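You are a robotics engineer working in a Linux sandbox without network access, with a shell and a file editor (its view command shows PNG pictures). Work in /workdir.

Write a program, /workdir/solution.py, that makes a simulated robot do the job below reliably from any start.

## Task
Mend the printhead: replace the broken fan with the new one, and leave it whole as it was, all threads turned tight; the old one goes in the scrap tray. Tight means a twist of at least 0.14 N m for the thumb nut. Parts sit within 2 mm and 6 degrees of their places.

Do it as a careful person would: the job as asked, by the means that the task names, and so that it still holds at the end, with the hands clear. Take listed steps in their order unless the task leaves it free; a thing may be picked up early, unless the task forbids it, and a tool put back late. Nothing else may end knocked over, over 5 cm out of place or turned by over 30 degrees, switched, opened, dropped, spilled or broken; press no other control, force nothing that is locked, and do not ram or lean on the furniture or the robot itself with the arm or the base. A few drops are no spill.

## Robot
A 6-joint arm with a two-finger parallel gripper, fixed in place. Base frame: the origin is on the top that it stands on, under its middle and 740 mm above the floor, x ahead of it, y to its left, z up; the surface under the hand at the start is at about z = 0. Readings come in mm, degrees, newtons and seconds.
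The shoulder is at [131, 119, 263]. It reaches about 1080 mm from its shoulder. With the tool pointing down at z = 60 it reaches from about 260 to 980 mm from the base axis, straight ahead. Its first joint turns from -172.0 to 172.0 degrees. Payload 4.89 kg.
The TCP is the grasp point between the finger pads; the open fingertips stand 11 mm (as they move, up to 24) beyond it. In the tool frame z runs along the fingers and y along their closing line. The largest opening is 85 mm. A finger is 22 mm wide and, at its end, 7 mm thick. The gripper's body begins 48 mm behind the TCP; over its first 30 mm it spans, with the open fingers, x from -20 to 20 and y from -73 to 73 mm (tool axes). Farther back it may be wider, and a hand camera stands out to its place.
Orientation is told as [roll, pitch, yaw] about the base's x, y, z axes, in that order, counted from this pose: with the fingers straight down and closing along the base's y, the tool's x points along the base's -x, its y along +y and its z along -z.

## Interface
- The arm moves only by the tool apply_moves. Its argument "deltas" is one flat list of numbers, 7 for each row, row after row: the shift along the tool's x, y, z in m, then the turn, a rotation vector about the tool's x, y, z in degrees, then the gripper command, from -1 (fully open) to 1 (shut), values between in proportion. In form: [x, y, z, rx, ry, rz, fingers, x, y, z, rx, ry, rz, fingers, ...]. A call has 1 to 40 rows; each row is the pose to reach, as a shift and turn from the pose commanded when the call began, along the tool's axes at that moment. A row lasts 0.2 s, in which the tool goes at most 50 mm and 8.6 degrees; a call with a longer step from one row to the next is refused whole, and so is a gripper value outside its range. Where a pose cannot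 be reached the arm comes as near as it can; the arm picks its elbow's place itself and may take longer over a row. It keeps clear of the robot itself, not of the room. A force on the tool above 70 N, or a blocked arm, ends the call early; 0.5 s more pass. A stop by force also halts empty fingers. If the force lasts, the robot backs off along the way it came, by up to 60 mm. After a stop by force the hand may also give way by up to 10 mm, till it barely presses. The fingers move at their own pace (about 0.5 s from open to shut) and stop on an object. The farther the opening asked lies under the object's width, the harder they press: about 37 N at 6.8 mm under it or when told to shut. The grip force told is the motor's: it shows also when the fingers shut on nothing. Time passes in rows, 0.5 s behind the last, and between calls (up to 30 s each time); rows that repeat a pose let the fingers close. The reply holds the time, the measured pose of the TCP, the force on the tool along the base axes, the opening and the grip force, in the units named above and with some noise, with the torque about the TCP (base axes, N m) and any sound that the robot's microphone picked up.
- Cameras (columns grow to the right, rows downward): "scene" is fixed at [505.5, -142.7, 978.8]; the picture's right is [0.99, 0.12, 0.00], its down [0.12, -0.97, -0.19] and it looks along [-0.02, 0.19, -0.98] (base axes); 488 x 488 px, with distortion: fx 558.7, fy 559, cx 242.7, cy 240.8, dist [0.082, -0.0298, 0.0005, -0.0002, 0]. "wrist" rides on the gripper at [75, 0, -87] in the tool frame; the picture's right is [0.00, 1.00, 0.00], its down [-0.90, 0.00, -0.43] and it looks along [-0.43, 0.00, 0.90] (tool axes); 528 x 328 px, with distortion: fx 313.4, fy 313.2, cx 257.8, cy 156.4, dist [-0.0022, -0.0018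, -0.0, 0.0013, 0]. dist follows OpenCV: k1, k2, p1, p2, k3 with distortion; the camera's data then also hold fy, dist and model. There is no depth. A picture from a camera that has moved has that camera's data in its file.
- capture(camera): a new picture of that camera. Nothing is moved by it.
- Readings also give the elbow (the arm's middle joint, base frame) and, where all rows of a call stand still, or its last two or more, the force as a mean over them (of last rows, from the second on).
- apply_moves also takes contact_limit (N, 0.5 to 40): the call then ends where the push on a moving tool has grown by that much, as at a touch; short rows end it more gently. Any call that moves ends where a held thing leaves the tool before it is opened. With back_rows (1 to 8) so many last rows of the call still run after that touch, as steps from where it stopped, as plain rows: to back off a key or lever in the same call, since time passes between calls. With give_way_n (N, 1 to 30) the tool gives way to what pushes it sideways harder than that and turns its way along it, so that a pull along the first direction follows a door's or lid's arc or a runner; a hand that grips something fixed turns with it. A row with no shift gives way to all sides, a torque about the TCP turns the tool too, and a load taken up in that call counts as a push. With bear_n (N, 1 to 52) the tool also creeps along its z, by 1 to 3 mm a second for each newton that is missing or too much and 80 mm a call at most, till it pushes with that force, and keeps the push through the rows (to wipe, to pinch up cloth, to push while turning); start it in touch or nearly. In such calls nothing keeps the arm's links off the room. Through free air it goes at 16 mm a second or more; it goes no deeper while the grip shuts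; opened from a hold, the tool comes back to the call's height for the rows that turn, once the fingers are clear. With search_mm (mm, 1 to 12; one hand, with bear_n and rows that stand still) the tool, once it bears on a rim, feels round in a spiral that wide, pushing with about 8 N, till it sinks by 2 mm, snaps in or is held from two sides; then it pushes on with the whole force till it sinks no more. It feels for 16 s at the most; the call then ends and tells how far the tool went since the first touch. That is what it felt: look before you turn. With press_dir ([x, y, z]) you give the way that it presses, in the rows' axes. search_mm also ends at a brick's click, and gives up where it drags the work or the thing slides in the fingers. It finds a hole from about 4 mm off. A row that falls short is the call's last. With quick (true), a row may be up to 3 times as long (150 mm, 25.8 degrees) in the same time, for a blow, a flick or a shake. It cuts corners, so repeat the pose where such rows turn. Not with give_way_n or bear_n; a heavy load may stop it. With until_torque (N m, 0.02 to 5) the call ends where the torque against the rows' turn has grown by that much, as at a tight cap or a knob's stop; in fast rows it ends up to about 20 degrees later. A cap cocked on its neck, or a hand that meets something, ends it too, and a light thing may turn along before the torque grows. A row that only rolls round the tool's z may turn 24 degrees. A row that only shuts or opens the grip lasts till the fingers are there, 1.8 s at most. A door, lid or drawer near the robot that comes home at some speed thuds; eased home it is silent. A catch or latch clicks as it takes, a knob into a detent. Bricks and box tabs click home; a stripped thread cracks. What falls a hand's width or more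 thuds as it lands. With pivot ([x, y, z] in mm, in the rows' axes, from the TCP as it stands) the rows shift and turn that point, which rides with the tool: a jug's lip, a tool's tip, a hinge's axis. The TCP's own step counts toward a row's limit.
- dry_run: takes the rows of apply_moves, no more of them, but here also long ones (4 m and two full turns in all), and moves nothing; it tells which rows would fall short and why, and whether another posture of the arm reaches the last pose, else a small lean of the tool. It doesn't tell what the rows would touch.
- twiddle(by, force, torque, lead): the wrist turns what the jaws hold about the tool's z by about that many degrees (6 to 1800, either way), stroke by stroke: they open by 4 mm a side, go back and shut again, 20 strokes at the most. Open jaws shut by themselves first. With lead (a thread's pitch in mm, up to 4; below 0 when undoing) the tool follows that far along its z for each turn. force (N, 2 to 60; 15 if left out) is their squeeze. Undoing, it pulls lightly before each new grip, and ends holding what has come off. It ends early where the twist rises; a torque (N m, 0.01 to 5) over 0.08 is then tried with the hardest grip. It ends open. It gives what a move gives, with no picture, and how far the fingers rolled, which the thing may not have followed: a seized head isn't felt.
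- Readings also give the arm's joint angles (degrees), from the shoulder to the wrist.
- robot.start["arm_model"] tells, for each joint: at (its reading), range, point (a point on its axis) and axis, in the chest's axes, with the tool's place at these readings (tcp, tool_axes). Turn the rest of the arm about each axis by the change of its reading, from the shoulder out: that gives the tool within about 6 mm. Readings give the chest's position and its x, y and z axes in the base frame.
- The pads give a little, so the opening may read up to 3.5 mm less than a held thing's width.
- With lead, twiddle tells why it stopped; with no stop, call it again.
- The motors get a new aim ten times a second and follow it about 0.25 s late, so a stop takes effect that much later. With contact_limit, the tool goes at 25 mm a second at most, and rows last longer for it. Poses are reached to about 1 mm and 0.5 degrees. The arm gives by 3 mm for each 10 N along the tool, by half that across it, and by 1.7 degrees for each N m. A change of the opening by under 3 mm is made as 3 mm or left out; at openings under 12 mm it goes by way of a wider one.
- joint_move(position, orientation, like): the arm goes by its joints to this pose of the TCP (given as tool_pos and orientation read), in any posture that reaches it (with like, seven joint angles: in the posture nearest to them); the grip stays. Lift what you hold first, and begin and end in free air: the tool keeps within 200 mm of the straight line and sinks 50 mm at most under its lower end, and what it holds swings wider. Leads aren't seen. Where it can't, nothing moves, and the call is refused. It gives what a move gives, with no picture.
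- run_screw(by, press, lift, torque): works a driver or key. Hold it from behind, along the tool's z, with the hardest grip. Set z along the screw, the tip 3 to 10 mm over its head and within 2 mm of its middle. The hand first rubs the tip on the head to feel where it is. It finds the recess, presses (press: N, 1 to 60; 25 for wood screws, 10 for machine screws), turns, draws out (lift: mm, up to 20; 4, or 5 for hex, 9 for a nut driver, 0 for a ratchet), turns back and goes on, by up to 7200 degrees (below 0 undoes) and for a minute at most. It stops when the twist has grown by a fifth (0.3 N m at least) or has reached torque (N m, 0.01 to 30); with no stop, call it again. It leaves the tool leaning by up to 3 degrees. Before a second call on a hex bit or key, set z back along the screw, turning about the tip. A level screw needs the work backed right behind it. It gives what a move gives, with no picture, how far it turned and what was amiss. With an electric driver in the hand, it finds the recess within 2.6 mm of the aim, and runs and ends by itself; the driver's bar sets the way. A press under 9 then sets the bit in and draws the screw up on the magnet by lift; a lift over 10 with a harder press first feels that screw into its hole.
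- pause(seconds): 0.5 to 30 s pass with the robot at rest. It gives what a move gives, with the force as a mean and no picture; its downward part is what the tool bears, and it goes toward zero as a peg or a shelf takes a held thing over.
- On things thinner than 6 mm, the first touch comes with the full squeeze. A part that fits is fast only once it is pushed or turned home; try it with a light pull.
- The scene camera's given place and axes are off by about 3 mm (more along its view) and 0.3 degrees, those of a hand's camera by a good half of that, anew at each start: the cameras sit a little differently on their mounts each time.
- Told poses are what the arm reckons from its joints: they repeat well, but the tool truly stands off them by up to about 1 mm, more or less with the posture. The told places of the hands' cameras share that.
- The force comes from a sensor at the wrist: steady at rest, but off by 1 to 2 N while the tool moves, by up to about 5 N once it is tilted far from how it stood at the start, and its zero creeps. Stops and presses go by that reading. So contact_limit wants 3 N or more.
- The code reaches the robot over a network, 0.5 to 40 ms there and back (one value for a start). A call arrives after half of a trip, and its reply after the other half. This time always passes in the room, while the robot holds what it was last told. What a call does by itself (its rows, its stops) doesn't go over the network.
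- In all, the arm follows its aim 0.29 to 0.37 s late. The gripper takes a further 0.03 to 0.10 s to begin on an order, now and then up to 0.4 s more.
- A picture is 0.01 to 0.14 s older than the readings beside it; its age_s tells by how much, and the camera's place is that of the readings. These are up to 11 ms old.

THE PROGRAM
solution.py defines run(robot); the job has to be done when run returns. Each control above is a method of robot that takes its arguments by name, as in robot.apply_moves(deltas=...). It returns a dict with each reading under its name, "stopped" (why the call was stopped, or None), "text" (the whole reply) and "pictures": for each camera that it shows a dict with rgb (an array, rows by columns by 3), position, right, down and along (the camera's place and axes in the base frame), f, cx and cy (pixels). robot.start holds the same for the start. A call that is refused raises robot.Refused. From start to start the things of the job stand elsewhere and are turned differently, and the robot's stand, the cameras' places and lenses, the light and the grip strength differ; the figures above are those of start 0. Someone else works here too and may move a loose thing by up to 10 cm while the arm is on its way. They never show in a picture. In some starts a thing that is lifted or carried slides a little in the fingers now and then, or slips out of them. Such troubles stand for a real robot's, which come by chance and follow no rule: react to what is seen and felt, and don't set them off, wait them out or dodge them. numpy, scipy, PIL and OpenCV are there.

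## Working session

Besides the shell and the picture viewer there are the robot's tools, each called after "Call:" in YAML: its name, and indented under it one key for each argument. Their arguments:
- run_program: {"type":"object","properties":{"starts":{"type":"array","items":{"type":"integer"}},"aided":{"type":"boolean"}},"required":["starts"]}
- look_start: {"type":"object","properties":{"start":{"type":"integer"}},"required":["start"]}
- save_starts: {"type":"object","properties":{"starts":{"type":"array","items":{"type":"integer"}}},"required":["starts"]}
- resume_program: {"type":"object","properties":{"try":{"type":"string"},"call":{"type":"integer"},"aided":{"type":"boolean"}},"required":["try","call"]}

Start 0 reads:
t: 0.0
tool_pos: [460.3, -82.4, 287.3]
orientation: [0.3, -0.1, 0.0]
ft_force: [0.0, 0.0, 0.0]
wrist_torque: [0.0, 0.0, 0.0]
grip_width: 85.1
finger_force: 0.0
joint angles: [-31.0, -10.2, 0.0, 123.0, 112.7, 89.7, -30.9]
elbow: [-0.9, 44.8, 681.1]
chest position: [0.0, 0.1, 263.0]
chest axes: [[1.0, 0.0, 0.0], [0.0, 1.0, 0.0], [0.0, 0.0, 1.0]]
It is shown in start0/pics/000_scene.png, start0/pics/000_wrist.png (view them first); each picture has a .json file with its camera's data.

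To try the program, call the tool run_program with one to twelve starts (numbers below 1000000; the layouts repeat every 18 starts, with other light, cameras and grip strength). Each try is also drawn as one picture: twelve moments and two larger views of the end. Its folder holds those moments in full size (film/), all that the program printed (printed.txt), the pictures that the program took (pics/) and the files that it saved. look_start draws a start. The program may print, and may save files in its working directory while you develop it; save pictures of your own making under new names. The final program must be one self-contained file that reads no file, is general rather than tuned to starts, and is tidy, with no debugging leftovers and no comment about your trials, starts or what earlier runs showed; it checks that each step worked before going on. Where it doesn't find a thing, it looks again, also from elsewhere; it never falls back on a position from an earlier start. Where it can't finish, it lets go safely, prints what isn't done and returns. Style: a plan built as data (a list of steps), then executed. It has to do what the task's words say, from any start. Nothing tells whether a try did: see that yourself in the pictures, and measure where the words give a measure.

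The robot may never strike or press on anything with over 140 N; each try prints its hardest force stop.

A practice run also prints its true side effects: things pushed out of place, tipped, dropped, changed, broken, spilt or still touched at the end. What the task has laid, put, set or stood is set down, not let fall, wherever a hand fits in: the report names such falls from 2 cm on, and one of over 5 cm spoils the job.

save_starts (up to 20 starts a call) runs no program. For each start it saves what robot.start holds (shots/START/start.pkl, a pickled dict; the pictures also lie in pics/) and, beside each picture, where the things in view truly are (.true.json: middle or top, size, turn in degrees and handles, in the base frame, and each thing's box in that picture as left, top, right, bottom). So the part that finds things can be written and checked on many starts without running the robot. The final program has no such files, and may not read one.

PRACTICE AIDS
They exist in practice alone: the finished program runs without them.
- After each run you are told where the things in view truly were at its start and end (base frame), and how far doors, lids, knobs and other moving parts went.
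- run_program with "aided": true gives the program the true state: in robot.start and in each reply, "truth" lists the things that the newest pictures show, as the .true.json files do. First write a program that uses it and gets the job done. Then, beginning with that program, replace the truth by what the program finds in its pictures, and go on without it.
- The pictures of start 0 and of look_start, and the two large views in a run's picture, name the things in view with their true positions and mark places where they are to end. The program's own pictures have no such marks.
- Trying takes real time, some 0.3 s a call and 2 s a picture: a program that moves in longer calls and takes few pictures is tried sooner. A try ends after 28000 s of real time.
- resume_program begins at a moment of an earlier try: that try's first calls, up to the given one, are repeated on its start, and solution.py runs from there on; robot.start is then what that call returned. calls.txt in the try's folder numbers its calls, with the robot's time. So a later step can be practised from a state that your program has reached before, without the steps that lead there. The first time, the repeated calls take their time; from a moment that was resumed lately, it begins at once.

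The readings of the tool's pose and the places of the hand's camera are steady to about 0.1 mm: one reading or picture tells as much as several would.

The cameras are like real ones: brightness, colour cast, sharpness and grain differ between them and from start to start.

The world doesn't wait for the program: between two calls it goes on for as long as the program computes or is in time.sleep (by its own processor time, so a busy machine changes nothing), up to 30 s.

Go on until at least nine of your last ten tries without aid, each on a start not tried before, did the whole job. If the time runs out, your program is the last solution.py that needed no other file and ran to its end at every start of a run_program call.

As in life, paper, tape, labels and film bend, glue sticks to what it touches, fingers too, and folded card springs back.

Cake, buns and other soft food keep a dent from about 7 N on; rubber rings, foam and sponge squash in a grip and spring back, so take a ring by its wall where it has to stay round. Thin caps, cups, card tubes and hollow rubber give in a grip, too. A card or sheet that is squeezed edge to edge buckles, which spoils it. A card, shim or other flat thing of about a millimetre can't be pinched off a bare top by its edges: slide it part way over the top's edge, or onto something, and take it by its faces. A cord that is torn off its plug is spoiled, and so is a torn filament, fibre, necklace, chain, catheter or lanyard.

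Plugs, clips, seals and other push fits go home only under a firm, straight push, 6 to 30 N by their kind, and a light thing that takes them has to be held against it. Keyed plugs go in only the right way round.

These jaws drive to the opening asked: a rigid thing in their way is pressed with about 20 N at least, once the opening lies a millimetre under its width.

```bash
cd /workdir; ls -laR . | head -50; cat start0/pics/*.json; nproc; free -g; python3 -V; python3 -c "import cv2, scipy, numpy; print(cv2.__version__, scipy.__version__, numpy.__version__)"
```

```text
.:
total 16
drwxr-xr-x  4 agent agent 4096 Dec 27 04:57 .
drwxr-xr-x 22 root  root  4096 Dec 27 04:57 ..
drwxr-xr-x  2 agent agent 4096 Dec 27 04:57 pics
drwxr-xr-x  3 agent agent 4096 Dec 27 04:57 start0

./pics:
total 8
drwxr-xr-x 2 agent agent 4096 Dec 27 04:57 .
drwxr-xr-x 4 agent agent 4096 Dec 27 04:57 ..

./start0:
total 12
drwxr-xr-x 3 agent agent 4096 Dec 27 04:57 .
drwxr-xr-x 4 agent agent 4096 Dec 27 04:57 ..
drwxr-xr-x 2 agent agent 4096 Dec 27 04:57 pics

./start0/pics:
total 588
drwxr-xr-x 2 agent agent   4096 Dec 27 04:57 .
drwxr-xr-x 3 agent agent   4096 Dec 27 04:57 ..
-rw-r--r-- 1 agent agent    271 Jan  1  1970 000_scene.json
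-rw-r--r-- 1 agent agent 316527 Jan  1  1970 000_scene.png
-rw-r--r-- 1 agent agent    269 Jan  1  1970 000_wrist.json
-rw-r--r-- 1 agent agent 263984 Jan  1  1970 000_wrist.png
{"position": [505.5, -142.7, 978.8], "right": [0.993, 0.1181, 0.0], "down": [0.116, -0.9748, -0.1904], "along": [-0.0225, 0.1891, -0.9817], "f": 558.7, "cx": 242.7, "cy": 240.8, "fy": 559.0, "dist": [0.082, -0.0298, 0.0005, -0.0002, 0], "model": "radial", "age_s": 0.091}{"position": [384.4, -82.8, 373.7], "right": [-0.0006, 1.0, 0.005], "down": [0.9016, -0.0016, 0.4325], "along": [0.4326, 0.0047, -0.9016], "f": 313.4, "cx": 257.8, "cy": 156.4, "fy": 313.2, "dist": [-0.0022, -0.0018, -0.0, 0.0013, 0], "model": "radial", "age_s": 0.095}2
               total        used        free      shared  buff/cache   available
Mem:               3           0           3           0           0           3
Swap:              0           0           0
Python 3.13.15
4.12.0 1.16.1 2.3.5
```

View /workdir/start0/pics/000_scene.png

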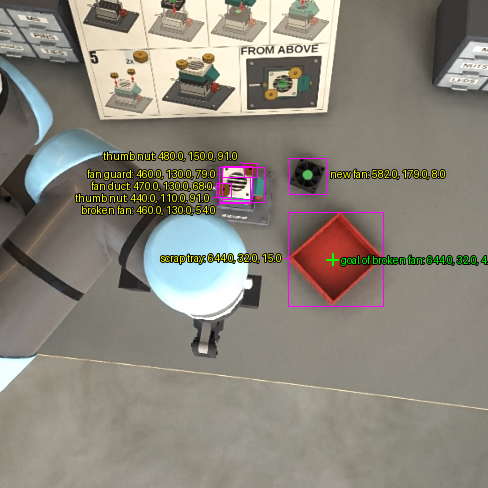

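View /workdir/start0/pics/000_wrist.png

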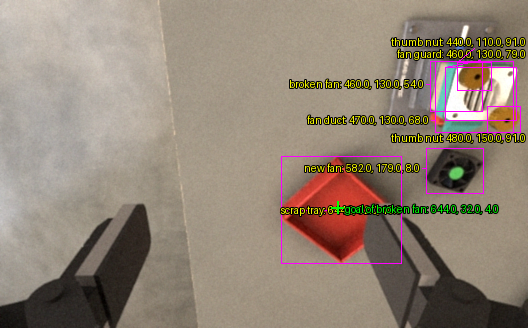

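Call:
save_starts:
  starts: [0,1,2,3,4,5,6,7,8,9,10,11,12,13,14,15,16,17]

```text
shots/0: start.pkl, pics/000_scene.true.json, pics/000_wrist.true.json
shots/1: start.pkl, pics/000_scene.true.json, pics/000_wrist.true.json
shots/2: start.pkl, pics/000_scene.true.json, pics/000_wrist.true.json
shots/3: start.pkl, pics/000_scene.true.json, pics/000_wrist.true.json
shots/4: start.pkl, pics/000_scene.true.json, pics/000_wrist.true.json
shots/5: start.pkl, pics/000_scene.true.json, pics/000_wrist.true.json
shots/6: start.pkl, pics/000_scene.true.json, pics/000_wrist.true.json
shots/7: start.pkl, pics/000_scene.true.json, pics/000_wrist.true.json
shots/8: start.pkl, pics/000_scene.true.json, pics/000_wrist.true.json
shots/9: start.pkl, pics/000_scene.true.json, pics/000_wrist.true.json
shots/10: start.pkl, pics/000_scene.true.json, pics/000_wrist.true.json
shots/11: start.pkl, pics/000_scene.true.json, pics/000_wrist.true.json
shots/12: start.pkl, pics/000_scene.true.json, pics/000_wrist.true.json
shots/13: start.pkl, pics/000_scene.true.json, pics/000_wrist.true.json
shots/14: start.pkl, pics/000_scene.true.json, pics/000_wrist.true.json
shots/15: start.pkl, pics/000_scene.true.json, pics/000_wrist.true.json
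shots/16: start.pkl, pics/000_scene.true.json, pics/000_wrist.true.json
shots/17: start.pkl, pics/000_scene.true.json, pics/000_wrist.true.json
```

```bash
cd /workdir; ls -R shots/0; cat shots/0/pics/000_scene.true.json; echo; cat shots/0/pics/000_wrist.true.json; python3 -c "
import pickle
d=pickle.load(open('shots/0/start.pkl','rb'))
for k,v in d.items():
    if k=='pictures':
        for c,p in v.items():
            print(c,{a:(b.shape if a=='rgb' else b) for a,b in p.items()})
    else: print(k,repr(v))
"
python3 -c "
import cv2,numpy as np,pickle
ims=[pickle.load(open(f'shots/{i}/start.pkl','rb'))['pictures']['scene']['rgb'] for i in range(18)]
print([i.shape for i in ims])
ims=[cv2.resize(i,(488,488)) for i in ims]
for k in range(2):
    m=np.vstack([np.hstack(ims[k*9+r*3:k*9+r*3+3]) for r in range(3)])
    cv2.imwrite(f'/tmp/m{k}.png',m[...,::-1])
"
```

```text
shots/0:
pics
start.pkl

shots/0/pics:
000_scene.json
000_scene.png
000_scene.true.json
000_wrist.json
000_wrist.png
000_wrist.true.json
{"time_s": 0.0, "things": [{"name": "new fan", "centre": [582.0, 179.0, 8.0], "size": [50.0, 50.0, 15.0], "yaw": -107.0, "tilt": 0, "foot_top_z": [0.0, 15.0], "box": [289, 158, 326, 194]}, {"name": "fan duct", "centre": [470.0, 130.0, 68.0], "size": [73.0, 54.0, 14.0], "yaw": 0.0, "tilt": 0, "foot_top_z": [61.0, 75.0], "box": [219, 167, 264, 202]}, {"name": "fan guard", "centre": [460.0, 130.0, 79.0], "size": [50.0, 50.0, 9.0], "yaw": 0.0, "tilt": 0, "foot_top_z": [75.0, 84.0], "box": [222, 166, 252, 199]}, {"name": "thumb nut", "centre": [480.0, 150.0, 91.0], "size": [22.0, 22.0, 15.0], "yaw": 0.0, "tilt": 0, "foot_top_z": [84.0, 99.0], "box": [244, 163, 257, 177]}, {"name": "thumb nut", "centre": [440.0, 110.0, 91.0], "size": [22.0, 22.0, 15.0], "yaw": 0.0, "tilt": 0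, "foot_top_z": [84.0, 99.0], "box": [216, 183, 231, 197]}, {"name": "broken fan", "centre": [460.0, 130.0, 54.0], "size": [50.0, 50.0, 15.0], "yaw": 0.0, "tilt": 0, "foot_top_z": [46.0, 61.0], "box": [222, 177, 250, 203]}, {"name": "scrap tray", "top": [644.0, 32.0, 4.0], "size": [98.0, 108.0], "yaw": 138.0}, {"name": "scrap tray", "centre": [644.0, 32.0, 15.0], "size": [110.0, 120.0, 30.0], "yaw": 138.0, "tilt": 0, "foot_top_z": [0.0, 30.0], "box": [288, 212, 383, 306]}]}
{"time_s": 0.0, "things": [{"name": "new fan", "centre": [582.0, 179.0, 8.0], "size": [50.0, 50.0, 15.0], "yaw": -107.0, "tilt": 0, "foot_top_z": [0.0, 15.0], "box": [426, 148, 483, 193]}, {"name": "fan duct", "centre": [470.0, 130.0, 68.0], "size": [73.0, 54.0, 14.0], "yaw": 0.0, "tilt": 0, "foot_top_z": [61.0, 75.0], "box": [435, 61, 513, 132]}, {"name": "fan guard", "centre": [460.0, 130.0, 79.0], "size": [50.0, 50.0, 9.0], "yaw": 0.0, "tilt": 0, "foot_top_z": [75.0, 84.0], "box": [445, 67, 516, 120]}, {"name": "thumb nut", "centre": [480.0, 150.0, 91.0], "size": [22.0, 22.0, 15.0], "yaw": 0.0, "tilt": 0, "foot_top_z": [84.0, 99.0], "box": [487, 106, 520, 132]}, {"name": "thumb nut", "centre": [440.0, 110.0, 91.0], "size": [22.0, 22.0, 15.0], "yaw": 0.0, "tilt": 0, "foot_top_z": [84.0, 99.0], "box": [457, 62, 491, 90]}, {"name": "broken fan", "centre": [460.0, 130.0, 54.0], "size": [50.0, 50.0, 15.0], "yaw": 0.0, "tilt": 0, "foot_top_z": [46.0, 61.0], "box": [430, 61, 482, 111]}, {"name": "scrap tray", "top": [644.0, 32.0, 4.0], "size": [98.0, 108.0], "yaw": 138.0}, {"name": "scrap tray", "centre": [644.0, 32.0, 15.0], "size": [110.0, 120.0, 30.0], "yaw": 138.0, "tilt": 0, "foot_top_z": [0.0, 30.0], "box": [281, 156, 401, 263]}]}stopped None
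text 't: 0.0\ntool_pos: [460.3, -82.4, 287.3]\norientation: [0.3, -0.1, 0.0]\nft_force: [0.0, 0.0, 0.0]\nwrist_torque: [0.0, 0.0, 0.0]\ngrip_width: 85.1\nfinger_force: 0.0\njoint angles: [-31.0, -10.2, 0.0, 123.0, 112.7, 89.7, -30.9]\nelbow: [-0.9, 44.8, 681.1]\nchest position: [0.0, 0.1, 263.0]\nchest axes: [[1.0, 0.0, 0.0], [0.0, 1.0, 0.0], [0.0, 0.0, 1.0]]'
t 0.0
tool_pos [460.3, -82.4, 287.3]
orientation [0.3, -0.1, 0.0]
ft_force [0.0, 0.0, 0.0]
wrist_torque [0.0, 0.0, 0.0]
grip_width 85.1
finger_force 0.0
joint angles [-31.0, -10.2, 0.0, 123.0, 112.7, 89.7, -30.9]
elbow [-0.9, 44.8, 681.1]
chest position [0.0, 0.1, 263.0]
chest axes [[1.0, 0.0, 0.0], [0.0, 1.0, 0.0], [0.0, 0.0, 1.0]]
scene {'position': array([ 505.5, -142.7,  978.8]), 'right': array([0.993 , 0.1181, 0.    ]), 'down': array([ 0.116 , -0.9748, -0.1904]), 'along': array([-0.0225,  0.1891, -0.9817]), 'f': 558.7, 'cx': 242.7, 'cy': 240.8, 'fy': 559.0, 'dist': array([ 0.082 , -0.0298,  0.0005, -0.0002,  0.    ]), 'model': 'radial', 'age_s': 0.091, 'rgb': (488, 488, 3)}
wrist {'position': array([384.4, -82.8, 373.7]), 'right': array([-6.e-04,  1.e+00,  5.e-03]), 'down': array([ 0.9016, -0.0016,  0.4325]), 'along': array([ 0.4326,  0.0047, -0.9016]), 'f': 313.4, 'cx': 257.8, 'cy': 156.4, 'fy': 313.2, 'dist': array([-0.0022, -0.0018, -0.    ,  0.0013,  0.    ]), 'model': 'radial', 'age_s': 0.095, 'rgb': (328, 528, 3)}
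arm_model {'at': [-30.96, -10.24, 0.0, 123.03, 112.74, 89.69, -30.95], 'range': [[-170.0, 170.0], [-95.0, 112.0], [0.0, 0.0], [2.0, 164.0], [-66.0, 273.0], [-170.0, 170.0], [-175.0, 175.0]], 'point': [[60.0, 0.0, 0.0], [131.0, 118.3, 0.0], [131.0, 118.3, 0.0], [-1.2, 44.9, 418.3], [308.7, -141.0, 266.5], [374.0, -32.1, 266.5], [460.0, -83.1, 166.4]], 'axis': [[0.0, 0.0, 1.0], [0.5144, 0.8576, 0.0], [0.0, 0.0, 0.0], [0.5144, 0.8576, 0.0], [-0.5144, -0.8576, 0.0], [-0.8576, 0.5144, 0.0008], [0.0021, 0.0051, -1.0]], 'slides': [False, False, False, False, False, False, False], 'tcp': [460.3, -82.3, 24.3], 'tool_axes': [[-1.0, 0.0002, -0.0021], [0.0001, 1.0, 0.0051], [0.0021, 0.0051, -1.0]]}
[(488, 488, 3), (488, 488, 3), (488, 488, 3), (488, 488, 3), (488, 488, 3), (488, 488, 3), (488, 488, 3), (488, 488, 3), (488, 488, 3), (488, 488, 3), (488, 488, 3), (488, 488, 3), (488, 488, 3), (488, 488, 3), (488, 488, 3), (488, 488, 3), (488, 488, 3), (488, 488, 3)]
```

View /tmp/m0.png

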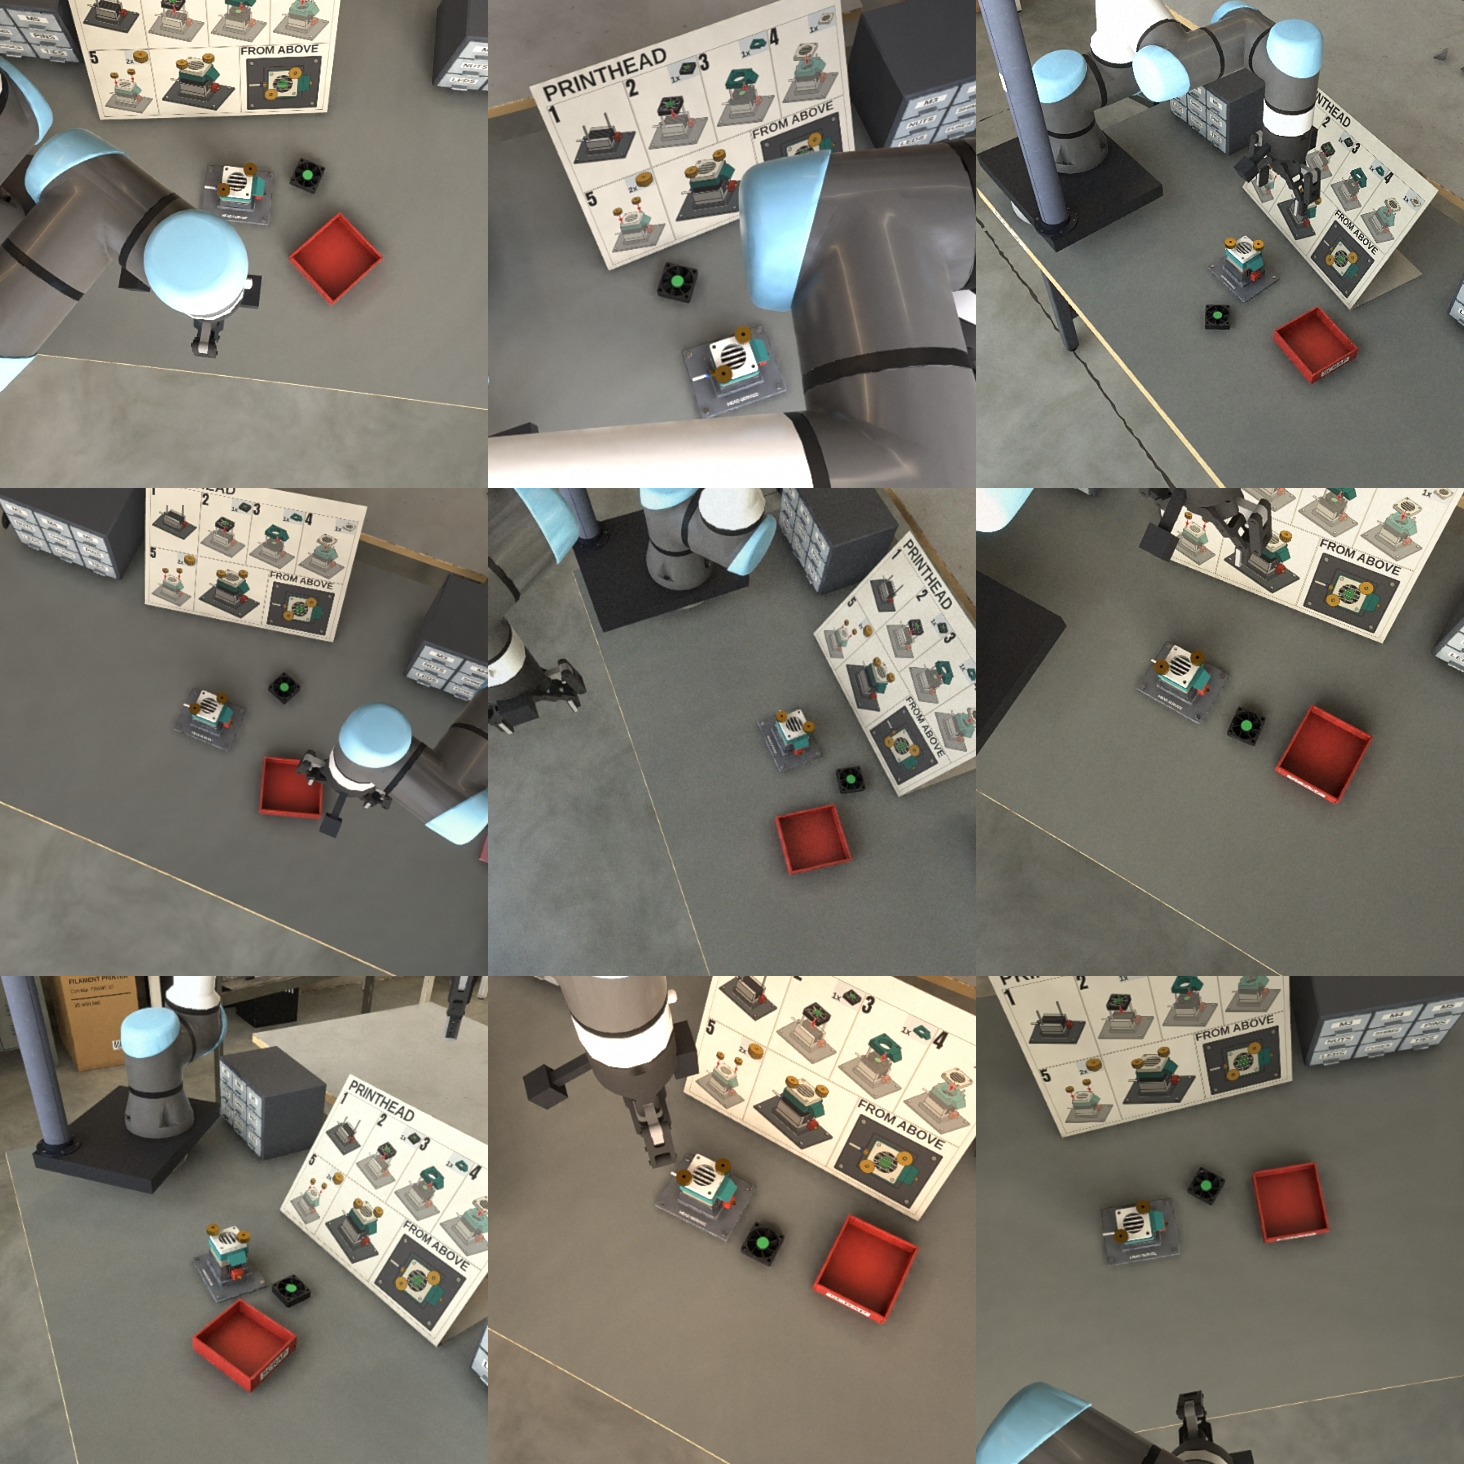

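View /tmp/m1.png

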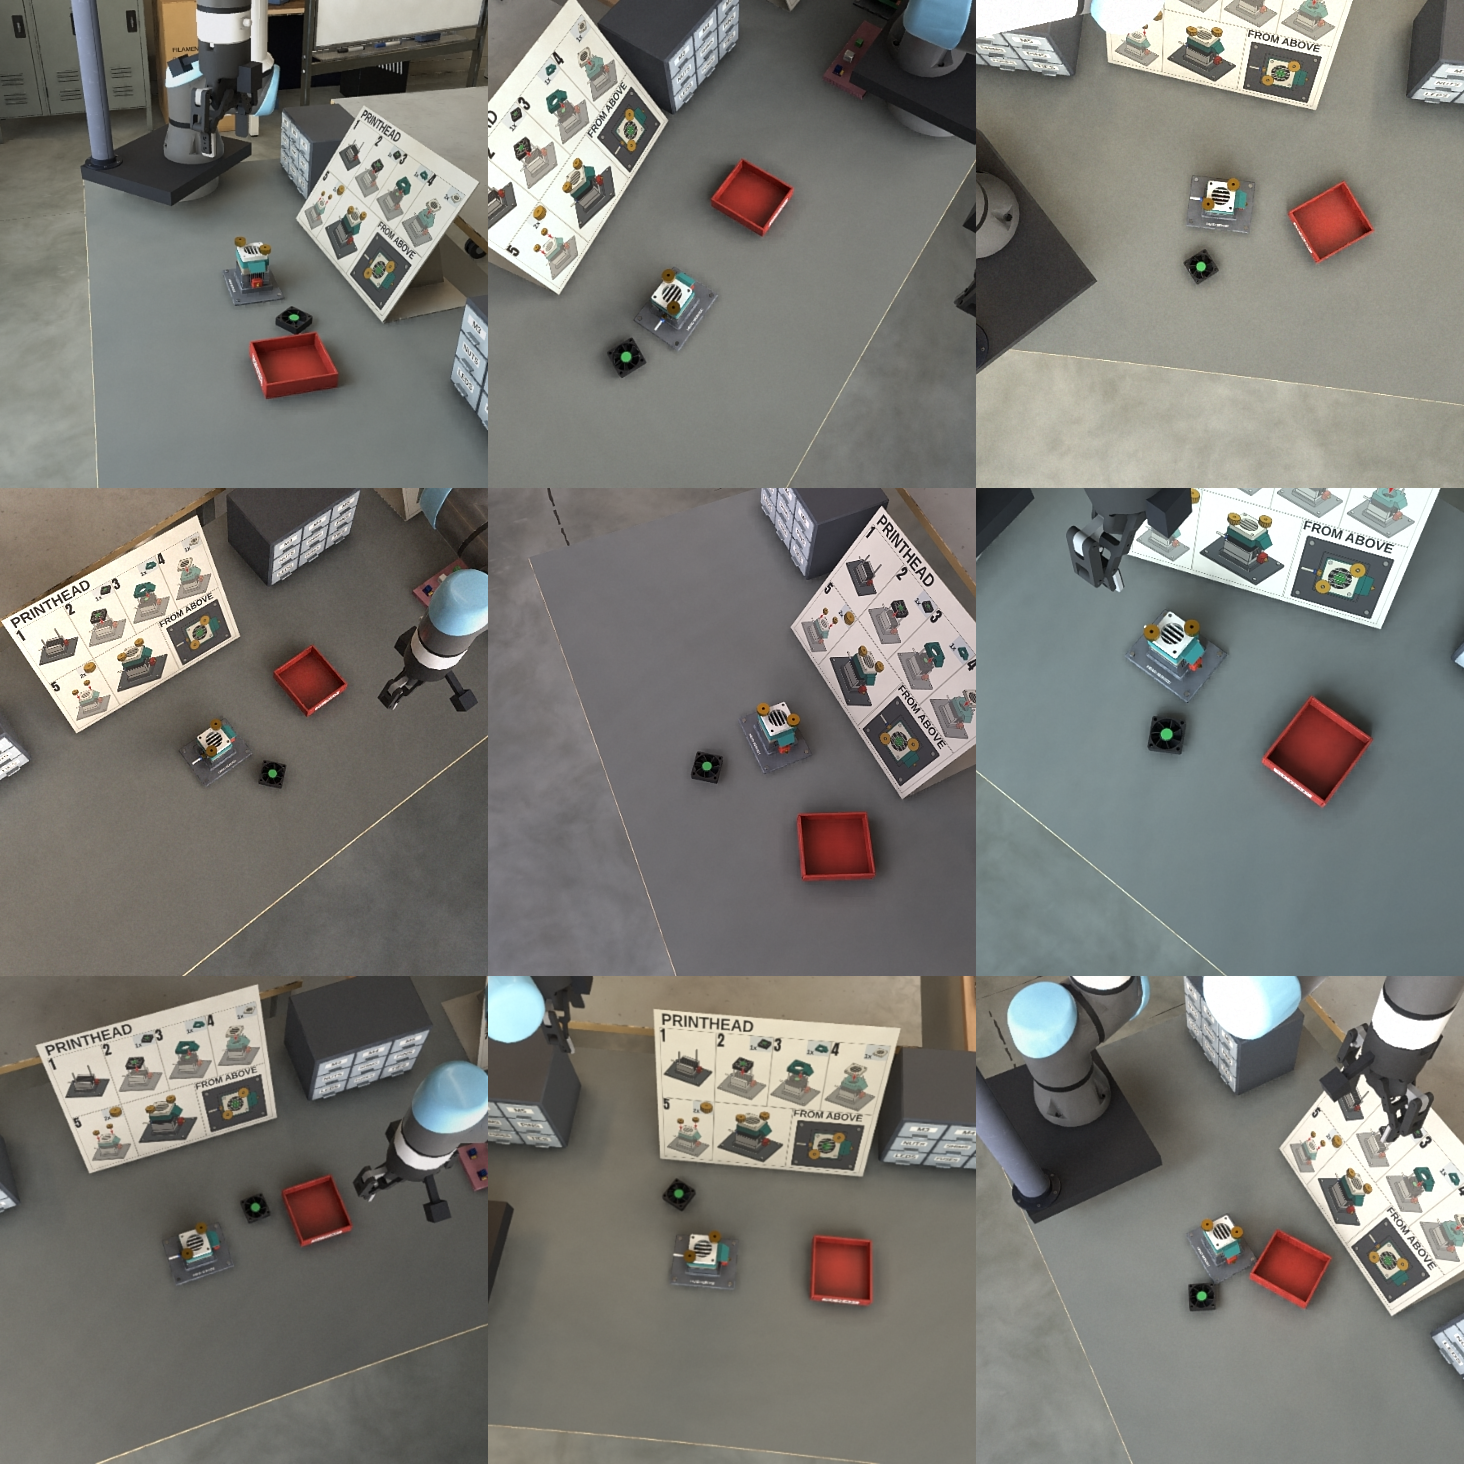

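```bash
cd /workdir; python3 -c "
import pickle,json,numpy as np
for i in range(18):
    d=pickle.load(open(f'shots/{i}/start.pkl','rb'))
    t=json.load(open(f'shots/{i}/pics/000_scene.true.json'))['things']
    print(i,'tool',d['tool_pos'],d['orientation'],d['joint angles'],'chest',d['chest position'],d['chest axes'][0])
    print('   scene',d['pictures']['scene']['position'],d['pictures']['scene']['f'],'wrist',d['pictures']['wrist']['f'],d['pictures']['wrist']['rgb'].shape,d['pictures']['wrist']['dist'], np.round(d['pictures']['wrist']['position']-d['tool_pos'],1))
    print('   ',[(x['name'],x.get('centre'),x['yaw'],x['size']) for x in t if 'centre' in x])
"
python3 -c "
import cv2,numpy as np,pickle
ims=[pickle.load(open(f'shots/{i}/start.pkl','rb'))['pictures']['wrist']['rgb'] for i in range(18)]
ims=[cv2.resize(i,(528,328)) for i in ims]
m=np.vstack([np.hstack(ims[r*3:r*3+3]) for r in range(6)])
cv2.imwrite(f'/tmp/m0.png',m[...,::-1])
"
```

```text
0 tool [460.3, -82.4, 287.3] [0.3, -0.1, 0.0] [-31.0, -10.2, 0.0, 123.0, 112.7, 89.7, -30.9] chest [0.0, 0.1, 263.0] [1.0, 0.0, 0.0]
   scene [ 505.5 -142.7  978.8] 558.7 wrist 313.4 (328, 528, 3) [-0.0022 -0.0018 -0.      0.0013  0.    ] [-75.9  -0.4  86.4]
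    [('new fan', [582.0, 179.0, 8.0], -107.0, [50.0, 50.0, 15.0]), ('fan duct', [470.0, 130.0, 68.0], 0.0, [73.0, 54.0, 14.0]), ('fan guard', [460.0, 130.0, 79.0], 0.0, [50.0, 50.0, 9.0]), ('thumb nut', [480.0, 150.0, 91.0], 0.0, [22.0, 22.0, 15.0]), ('thumb nut', [440.0, 110.0, 91.0], 0.0, [22.0, 22.0, 15.0]), ('broken fan', [460.0, 130.0, 54.0], 0.0, [50.0, 50.0, 15.0]), ('scrap tray', [644.0, 32.0, 15.0], 138.0, [110.0, 120.0, 30.0])]
1 tool [543.9, 28.4, 376.7] [0.0, 0.0, -0.2] [-12.7, -2.7, 0.0, 102.8, 100.1, 90.0, -12.5] chest [0.0, 0.2, 263.0] [1.0, 0.0, 0.0]
   scene [341.4 -67.5 922.7] 652.0 wrist 313.4 (328, 528, 3) [-0.0022 -0.0018 -0.      0.0013  0.    ] [-75.5   1.2  86.8]
    [('new fan', [373.0, 279.0, 8.0], -33.0, [50.0, 50.0, 15.0]), ('fan duct', [420.0, 130.0, 68.0], 0.0, [73.0, 54.0, 14.0]), ('fan guard', [410.0, 130.0, 79.0], 0.0, [50.0, 50.0, 9.0]), ('thumb nut', [430.0, 150.0, 91.0], 0.0, [22.0, 22.0, 15.0]), ('thumb nut', [390.0, 110.0, 91.0], 0.0, [22.0, 22.0, 15.0]), ('broken fan', [410.0, 130.0, 54.0], 0.0, [50.0, 50.0, 15.0]), ('scrap tray', [632.0, 158.0, 15.0], 70.0, [110.0, 120.0, 30.0])]
2 tool [164.9, -561.6, 318.7] [0.0, 0.1, 0.1] [-93.0, 11.2, 0.0, 96.6, 107.7, 90.1, -93.0] chest [-0.0, 0.0, 262.8] [1.0, 0.0004, 0.0]
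   scene [ -425.9 -1121.2  1080.9] 652.0 wrist 313.4 (328, 528, 3) [-0.0022 -0.0018 -0.      0.0013  0.    ] [-75.4   0.6  86.8]
    [('new fan', [64.0, -517.0, 8.0], -40.0, [50.0, 50.0, 15.0]), ('fan duct', [180.0, -469.0, 68.0], -90.0, [73.0, 54.0, 14.0]), ('fan guard', [180.0, -460.0, 79.0], -90.0, [50.0, 50.0, 9.0]), ('thumb nut', [200.0, -480.0, 91.0], -90.0, [22.0, 22.0, 15.0]), ('thumb nut', [160.0, -440.0, 91.0], -90.0, [22.0, 22.0, 15.0]), ('broken fan', [180.0, -460.0, 54.0], -90.0, [50.0, 50.0, 15.0]), ('scrap tray', [166.0, -688.0, 15.0], -6.0, [110.0, 120.0, 30.0]), ('leaflet', [414.0, -479.0, 133.0], -99.0, [420.0, 193.0, 265.0])]
3 tool [67.9, 505.5, 285.5] [-0.1, 0.0, -0.1] [73.7, 4.0, 0.0, 110.0, 113.9, 90.0, 73.8] chest [-0.0, -0.0, 262.9] [1.0, 0.0, 0.0]
   scene [-213.8  560.6 1291.8] 652.0 wrist 313.4 (328, 528, 3) [-0.0022 -0.0018 -0.      0.0013  0.    ] [-74.7   0.8  86.5]
    [('new fan', [303.0, 674.0, 8.0], -111.0, [50.0, 50.0, 15.0]), ('fan duct', [180.0, 780.0, 68.0], -90.0, [73.0, 54.0, 14.0]), ('fan guard', [180.0, 790.0, 79.0], -90.0, [50.0, 50.0, 9.0]), ('thumb nut', [200.0, 770.0, 91.0], -90.0, [22.0, 22.0, 15.0]), ('thumb nut', [160.0, 810.0, 91.0], -90.0, [22.0, 22.0, 15.0]), ('broken fan', [180.0, 790.0, 54.0], -90.0, [50.0, 50.0, 15.0]), ('scrap tray', [108.0, 581.0, 15.0], 18.0, [110.0, 120.0, 30.0]), ('stepper driver', [145.0, 176.0, 18.0], -90.0, [15.0, 20.0, 22.0]), ('stepper driver', [195.0, 176.0, 18.0], -90.0, [15.0, 20.0, 22.0])]
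4 tool [453.5, -325.6, 347.7] [0.0, 0.0, 0.0] [-54.8, 1.8, 0.0, 102.7, 104.5, 90.0, -54.8] chest [-0.0, -0.0, 262.9] [1.0, 0.0, 0.0]
   scene [ 822.  -180.2  984.9] 486.7 wrist 313.4 (328, 528, 3) [-0.0022 -0.0018 -0.      0.0013  0.    ] [-74.9  -0.7  86.6]
    [('new fan', [641.0, 158.0, 8.0], -104.0, [50.0, 50.0, 15.0]), ('fan duct', [520.0, 80.0, 68.0], 0.0, [73.0, 54.0, 14.0]), ('fan guard', [510.0, 80.0, 79.0], 0.0, [50.0, 50.0, 9.0]), ('thumb nut', [530.0, 100.0, 91.0], 0.0, [22.0, 22.0, 15.0]), ('thumb nut', [490.0, 60.0, 91.0], 0.0, [22.0, 22.0, 15.0]), ('broken fan', [510.0, 80.0, 54.0], 0.0, [50.0, 50.0, 15.0])]
5 tool [249.3, -423.4, 352.7] [0.0, 0.0, 0.0] [-82.7, -5.0, 0.0, 108.5, 103.5, 90.0, -82.7] chest [-0.1, 0.1, 263.0] [1.0, 0.0, 0.0]
   scene [ -63.2 -621.2  941.7] 587.2 wrist 313.4 (328, 528, 3) [-0.0022 -0.0018 -0.      0.0013  0.    ] [-74.4  -0.9  86.4]
    [('new fan', [165.0, -540.0, 8.0], -83.0, [50.0, 50.0, 15.0]), ('fan duct', [180.0, -420.0, 68.0], -90.0, [73.0, 54.0, 14.0]), ('fan guard', [180.0, -410.0, 79.0], -90.0, [50.0, 50.0, 9.0]), ('thumb nut', [200.0, -430.0, 91.0], -90.0, [22.0, 22.0, 15.0]), ('thumb nut', [160.0, -390.0, 91.0], -90.0, [22.0, 22.0, 15.0]), ('broken fan', [180.0, -410.0, 54.0], -90.0, [50.0, 50.0, 15.0]), ('leaflet', [479.0, -449.0, 133.0], -84.0, [420.0, 193.0, 265.0]), ('scrap tray', [185.0, -670.0, 15.0], -90.0, [110.0, 120.0, 30.0])]
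6 tool [627.4, 29.6, 374.8] [0.0, -0.1, 0.0] [-10.7, 8.8, 0.0, 90.9, 99.8, 90.0, -10.7] chest [0.1, -0.1, 263.0] [1.0, 0.0, 0.0]
   scene [ 634.8 -996.2  715.1] 562.7 wrist 313.4 (328, 528, 3) [-0.0022 -0.0018 -0.      0.0013  0.    ] [-74.5   0.1  86.3]
    [('new fan', [467.0, -314.0, 8.0], 53.0, [50.0, 50.0, 15.0]), ('fan duct', [353.0, -311.0, 68.0], -45.0, [73.0, 54.0, 14.0]), ('fan guard', [346.0, -304.0, 79.0], -45.0, [50.0, 50.0, 9.0]), ('thumb nut', [375.0, -304.0, 91.0], -45.0, [22.0, 22.0, 15.0]), ('thumb nut', [318.0, -304.0, 91.0], -45.0, [22.0, 22.0, 15.0]), ('broken fan', [346.0, -304.0, 54.0], -45.0, [50.0, 50.0, 15.0]), ('leaflet', [603.0, -144.0, 133.0], -37.0, [420.0, 193.0, 265.0])]
7 tool [433.1, -259.8, 329.4] [0.0, 0.0, 0.1] [-52.0, -5.5, 0.0, 112.5, 107.0, 90.0, -52.1] chest [0.1, 0.0, 263.0] [1.0, 0.0, 0.0]
   scene [ 420.3 -593.5  925.8] 644.3 wrist 313.4 (328, 528, 3) [-0.0022 -0.0018 -0.      0.0013  0.    ] [-75.5   0.2  86.6]
    [('new fan', [546.0, -333.0, 8.0], 45.0, [50.0, 50.0, 15.0]), ('fan duct', [495.0, -240.0, 68.0], -45.0, [73.0, 54.0, 14.0]), ('fan guard', [488.0, -233.0, 79.0], -45.0, [50.0, 50.0, 9.0]), ('thumb nut', [516.0, -233.0, 91.0], -45.0, [22.0, 22.0, 15.0]), ('thumb nut', [460.0, -233.0, 91.0], -45.0, [22.0, 22.0, 15.0]), ('broken fan', [488.0, -233.0, 54.0], -45.0, [50.0, 50.0, 15.0]), ('leaflet', [714.0, -145.0, 133.0], -49.0, [420.0, 193.0, 265.0]), ('scrap tray', [675.0, -414.0, 15.0], -45.0, [110.0, 120.0, 30.0])]
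8 tool [574.7, -237.6, 290.9] [-0.1, 0.0, 0.0] [-38.4, 11.8, 0.0, 100.0, 111.9, 90.1, -38.5] chest [0.1, 0.0, 262.9] [1.0, -0.0004, 0.0]
   scene [ 617.7 -103.3  973.6] 573.8 wrist 313.4 (328, 528, 3) [-0.0022 -0.0018 -0.      0.0013  0.    ] [-75.2  -0.9  86.4]
    [('new fan', [634.0, 139.0, 8.0], -128.0, [50.0, 50.0, 15.0]), ('fan duct', [520.0, 80.0, 68.0], 0.0, [73.0, 54.0, 14.0]), ('fan guard', [510.0, 80.0, 79.0], 0.0, [50.0, 50.0, 9.0]), ('thumb nut', [530.0, 100.0, 91.0], 0.0, [22.0, 22.0, 15.0]), ('thumb nut', [490.0, 60.0, 91.0], 0.0, [22.0, 22.0, 15.0]), ('broken fan', [510.0, 80.0, 54.0], 0.0, [50.0, 50.0, 15.0])]
9 tool [458.2, -454.0, 371.6] [0.0, 0.0, 0.0] [-61.6, 13.9, 0.0, 85.2, 99.1, 90.0, -61.6] chest [-0.1, -0.1, 263.0] [1.0, 0.0, 0.0]
   scene [  977.  -1232.8   742.7] 652.0 wrist 313.4 (328, 528, 3) [-0.0022 -0.0018 -0.      0.0013  0.    ] [-74.2  -0.2  86.2]
    [('new fan', [547.0, -369.0, 8.0], -9.0, [50.0, 50.0, 15.0]), ('fan duct', [424.0, -311.0, 68.0], -45.0, [73.0, 54.0, 14.0]), ('fan guard', [417.0, -304.0, 79.0], -45.0, [50.0, 50.0, 9.0]), ('thumb nut', [445.0, -304.0, 91.0], -45.0, [22.0, 22.0, 15.0]), ('thumb nut', [389.0, -304.0, 91.0], -45.0, [22.0, 22.0, 15.0]), ('broken fan', [417.0, -304.0, 54.0], -45.0, [50.0, 50.0, 15.0]), ('scrap tray', [605.0, -484.0, 15.0], -45.0, [110.0, 120.0, 30.0])]
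10 tool [-175.7, 532.3, 383.4] [0.0, 0.0, 0.0] [100.6, 10.6, 0.0, 87.4, 98.1, 90.0, 100.6] chest [-0.0, -0.1, 262.9] [1.0, 0.0, 0.0]
   scene [-54.8 866.2 969.8] 554.6 wrist 313.4 (328, 528, 3) [-0.0022 -0.0018 -0.      0.0013  0.    ] [-75.4  -0.7  86.7]
    [('new fan', [197.0, 811.0, 8.0], 66.0, [50.0, 50.0, 15.0]), ('fan duct', [180.0, 680.0, 68.0], -90.0, [73.0, 54.0, 14.0]), ('fan guard', [180.0, 690.0, 79.0], -90.0, [50.0, 50.0, 9.0]), ('thumb nut', [200.0, 670.0, 91.0], -90.0, [22.0, 22.0, 15.0]), ('thumb nut', [160.0, 710.0, 91.0], -90.0, [22.0, 22.0, 15.0]), ('broken fan', [180.0, 690.0, 54.0], -90.0, [50.0, 50.0, 15.0])]
11 tool [540.2, 46.5, 297.2] [0.0, 0.0, 0.0] [-10.6, 0.1, 0.0, 112.2, 112.3, 90.0, -10.6] chest [0.2, -0.0, 263.1] [1.0, 0.0, 0.0]
   scene [ 300.9 -379.7 1043.5] 542.5 wrist 313.4 (328, 528, 3) [-0.0022 -0.0018 -0.      0.0013  0.    ] [-75.4  -0.3  86.8]
    [('new fan', [312.0, -306.0, 8.0], 84.0, [50.0, 50.0, 15.0]), ('fan duct', [424.0, -240.0, 68.0], -45.0, [73.0, 54.0, 14.0]), ('fan guard', [417.0, -233.0, 79.0], -45.0, [50.0, 50.0, 9.0]), ('thumb nut', [445.0, -233.0, 91.0], -45.0, [22.0, 22.0, 15.0]), ('thumb nut', [389.0, -233.0, 91.0], -45.0, [22.0, 22.0, 15.0]), ('broken fan', [417.0, -233.0, 54.0], -45.0, [50.0, 50.0, 15.0]), ('leaflet', [624.0, 21.0, 133.0], -52.0, [420.0, 193.0, 265.0]), ('thing', [314.0, 286.0, 83.0], 135.0, [249.0, 170.0, 165.0])]
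12 tool [-13.0, 508.2, 312.8] [-0.1, -0.1, 0.0] [83.1, 3.6, 0.0, 106.1, 109.7, 90.1, 83.1] chest [0.0, 0.1, 263.0] [1.0, 0.0, 0.0]
   scene [-193.4  996.4 1325.3] 652.0 wrist 313.4 (328, 528, 3) [-0.0022 -0.0018 -0.      0.0013  0.    ] [-75.1   0.9  86.5]
    [('new fan', [67.0, 725.0, 8.0], -50.0, [50.0, 50.0, 15.0]), ('fan duct', [180.0, 780.0, 68.0], -90.0, [73.0, 54.0, 14.0]), ('fan guard', [180.0, 790.0, 79.0], -90.0, [50.0, 50.0, 9.0]), ('thumb nut', [200.0, 770.0, 91.0], -90.0, [22.0, 22.0, 15.0]), ('thumb nut', [160.0, 810.0, 91.0], -90.0, [22.0, 22.0, 15.0]), ('broken fan', [180.0, 790.0, 54.0], -90.0, [50.0, 50.0, 15.0]), ('scrap tray', [185.0, 530.0, 15.0], -90.0, [110.0, 120.0, 30.0])]
13 tool [432.4, 358.1, 321.8] [0.0, 0.0, 0.0] [28.8, 3.6, 0.0, 104.7, 108.3, 90.0, 28.9] chest [-0.1, 0.1, 263.0] [1.0, 0.0, 0.0]
   scene [ -90.1  378.4 1036.2] 598.8 wrist 313.4 (328, 528, 3) [-0.0022 -0.0018 -0.      0.0013  0.    ] [-74.2  -0.2  86.6]
    [('new fan', [37.0, 780.0, 8.0], -125.0, [50.0, 50.0, 15.0]), ('fan duct', [180.0, 780.0, 68.0], -90.0, [73.0, 54.0, 14.0]), ('fan guard', [180.0, 790.0, 79.0], -90.0, [50.0, 50.0, 9.0]), ('thumb nut', [200.0, 770.0, 91.0], -90.0, [22.0, 22.0, 15.0]), ('thumb nut', [160.0, 810.0, 91.0], -90.0, [22.0, 22.0, 15.0]), ('broken fan', [180.0, 790.0, 54.0], -90.0, [50.0, 50.0, 15.0]), ('thing', [505.0, 330.0, 83.0], 90.0, [249.0, 170.0, 165.0]), ('scrap tray', [186.0, 556.0, 15.0], 69.0, [110.0, 120.0, 30.0])]
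14 tool [476.3, 46.7, 374.5] [-0.1, -0.1, -0.1] [-12.2, -12.3, 0.0, 111.4, 99.2, 90.0, -12.1] chest [0.0, -0.1, 263.0] [1.0, 0.0, 0.0]
   scene [ 744.2 -180.9  935.2] 645.2 wrist 313.4 (328, 528, 3) [-0.0022 -0.0018 -0.      0.0013  0.    ] [-75.9  -0.2  86.3]
    [('new fan', [530.0, -29.0, 8.0], -150.0, [50.0, 50.0, 15.0]), ('fan duct', [470.0, 80.0, 68.0], 0.0, [73.0, 54.0, 14.0]), ('fan guard', [460.0, 80.0, 79.0], 0.0, [50.0, 50.0, 9.0]), ('thumb nut', [480.0, 100.0, 91.0], 0.0, [22.0, 22.0, 15.0]), ('thumb nut', [440.0, 60.0, 91.0], 0.0, [22.0, 22.0, 15.0]), ('broken fan', [460.0, 80.0, 54.0], 0.0, [50.0, 50.0, 15.0]), ('leaflet', [455.0, 327.0, 133.0], 19.0, [420.0, 193.0, 265.0]), ('scrap tray', [720.0, 85.0, 15.0], 0.0, [110.0, 120.0, 30.0])]
15 tool [89.4, 475.1, 361.0] [0.0, 0.0, 0.0] [70.1, -3.5, 0.0, 105.9, 102.3, 90.0, 70.1] chest [-0.0, 0.1, 263.1] [1.0, 0.0, 0.0]
   scene [-168.7  811.5 1297.5] 652.0 wrist 313.4 (328, 528, 3) [-0.0022 -0.0018 -0.      0.0013  0.    ] [-75.    0.9  86.5]
    [('new fan', [232.0, 647.0, 8.0], 93.0, [50.0, 50.0, 15.0]), ('fan duct', [180.0, 780.0, 68.0], -90.0, [73.0, 54.0, 14.0]), ('fan guard', [180.0, 790.0, 79.0], -90.0, [50.0, 50.0, 9.0]), ('thumb nut', [200.0, 770.0, 91.0], -90.0, [22.0, 22.0, 15.0]), ('thumb nut', [160.0, 810.0, 91.0], -90.0, [22.0, 22.0, 15.0]), ('broken fan', [180.0, 790.0, 54.0], -90.0, [50.0, 50.0, 15.0]), ('scrap tray', [185.0, 530.0, 15.0], -90.0, [110.0, 120.0, 30.0])]
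16 tool [272.4, 379.2, 287.4] [0.0, -0.1, 0.1] [42.9, -6.2, 0.0, 119.7, 113.5, 90.0, 42.7] chest [-0.1, -0.0, 262.9] [1.0, -0.0004, 0.0]
   scene [ 588.  -206.8  986.6] 526.6 wrist 313.4 (328, 528, 3) [-0.0022 -0.0018 -0.      0.0013  0.    ] [-74.5  -0.1  86.3]
    [('new fan', [443.0, 214.0, 8.0], 61.0, [50.0, 50.0, 15.0]), ('fan duct', [520.0, 80.0, 68.0], 0.0, [73.0, 54.0, 14.0]), ('fan guard', [510.0, 80.0, 79.0], 0.0, [50.0, 50.0, 9.0]), ('thumb nut', [530.0, 100.0, 91.0], 0.0, [22.0, 22.0, 15.0]), ('thumb nut', [490.0, 60.0, 91.0], 0.0, [22.0, 22.0, 15.0]), ('broken fan', [510.0, 80.0, 54.0], 0.0, [50.0, 50.0, 15.0]), ('thing', [70.0, 374.0, 83.0], 180.0, [249.0, 170.0, 165.0]), ('leaflet', [603.0, 388.0, 133.0], 0.0, [420.0, 193.0, 265.0])]
17 tool [377.9, -464.9, 382.5] [0.0, 0.0, 0.0] [-69.4, 8.0, 0.0, 90.7, 98.7, 90.0, -69.4] chest [0.2, 0.0, 263.0] [1.0, 0.0, 0.0]
   scene [ -11.6 -742.1  944.3] 502.9 wrist 313.4 (328, 528, 3) [-0.0022 -0.0018 -0.      0.0013  0.    ] [-75.2  -0.6  86.5]
    [('new fan', [96.0, -481.0, 8.0], 154.0, [50.0, 50.0, 15.0]), ('fan duct', [180.0, -420.0, 68.0], -90.0, [73.0, 54.0, 14.0]), ('fan guard', [180.0, -410.0, 79.0], -90.0, [50.0, 50.0, 9.0]), ('thumb nut', [200.0, -430.0, 91.0], -90.0, [22.0, 22.0, 15.0]), ('thumb nut', [160.0, -390.0, 91.0], -90.0, [22.0, 22.0, 15.0]), ('broken fan', [180.0, -410.0, 54.0], -90.0, [50.0, 50.0, 15.0]), ('leaflet', [495.0, -481.0, 133.0], -92.0, [420.0, 193.0, 265.0]), ('scrap tray', [274.0, -517.0, 15.0], 30.0, [110.0, 120.0, 30.0])]
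```

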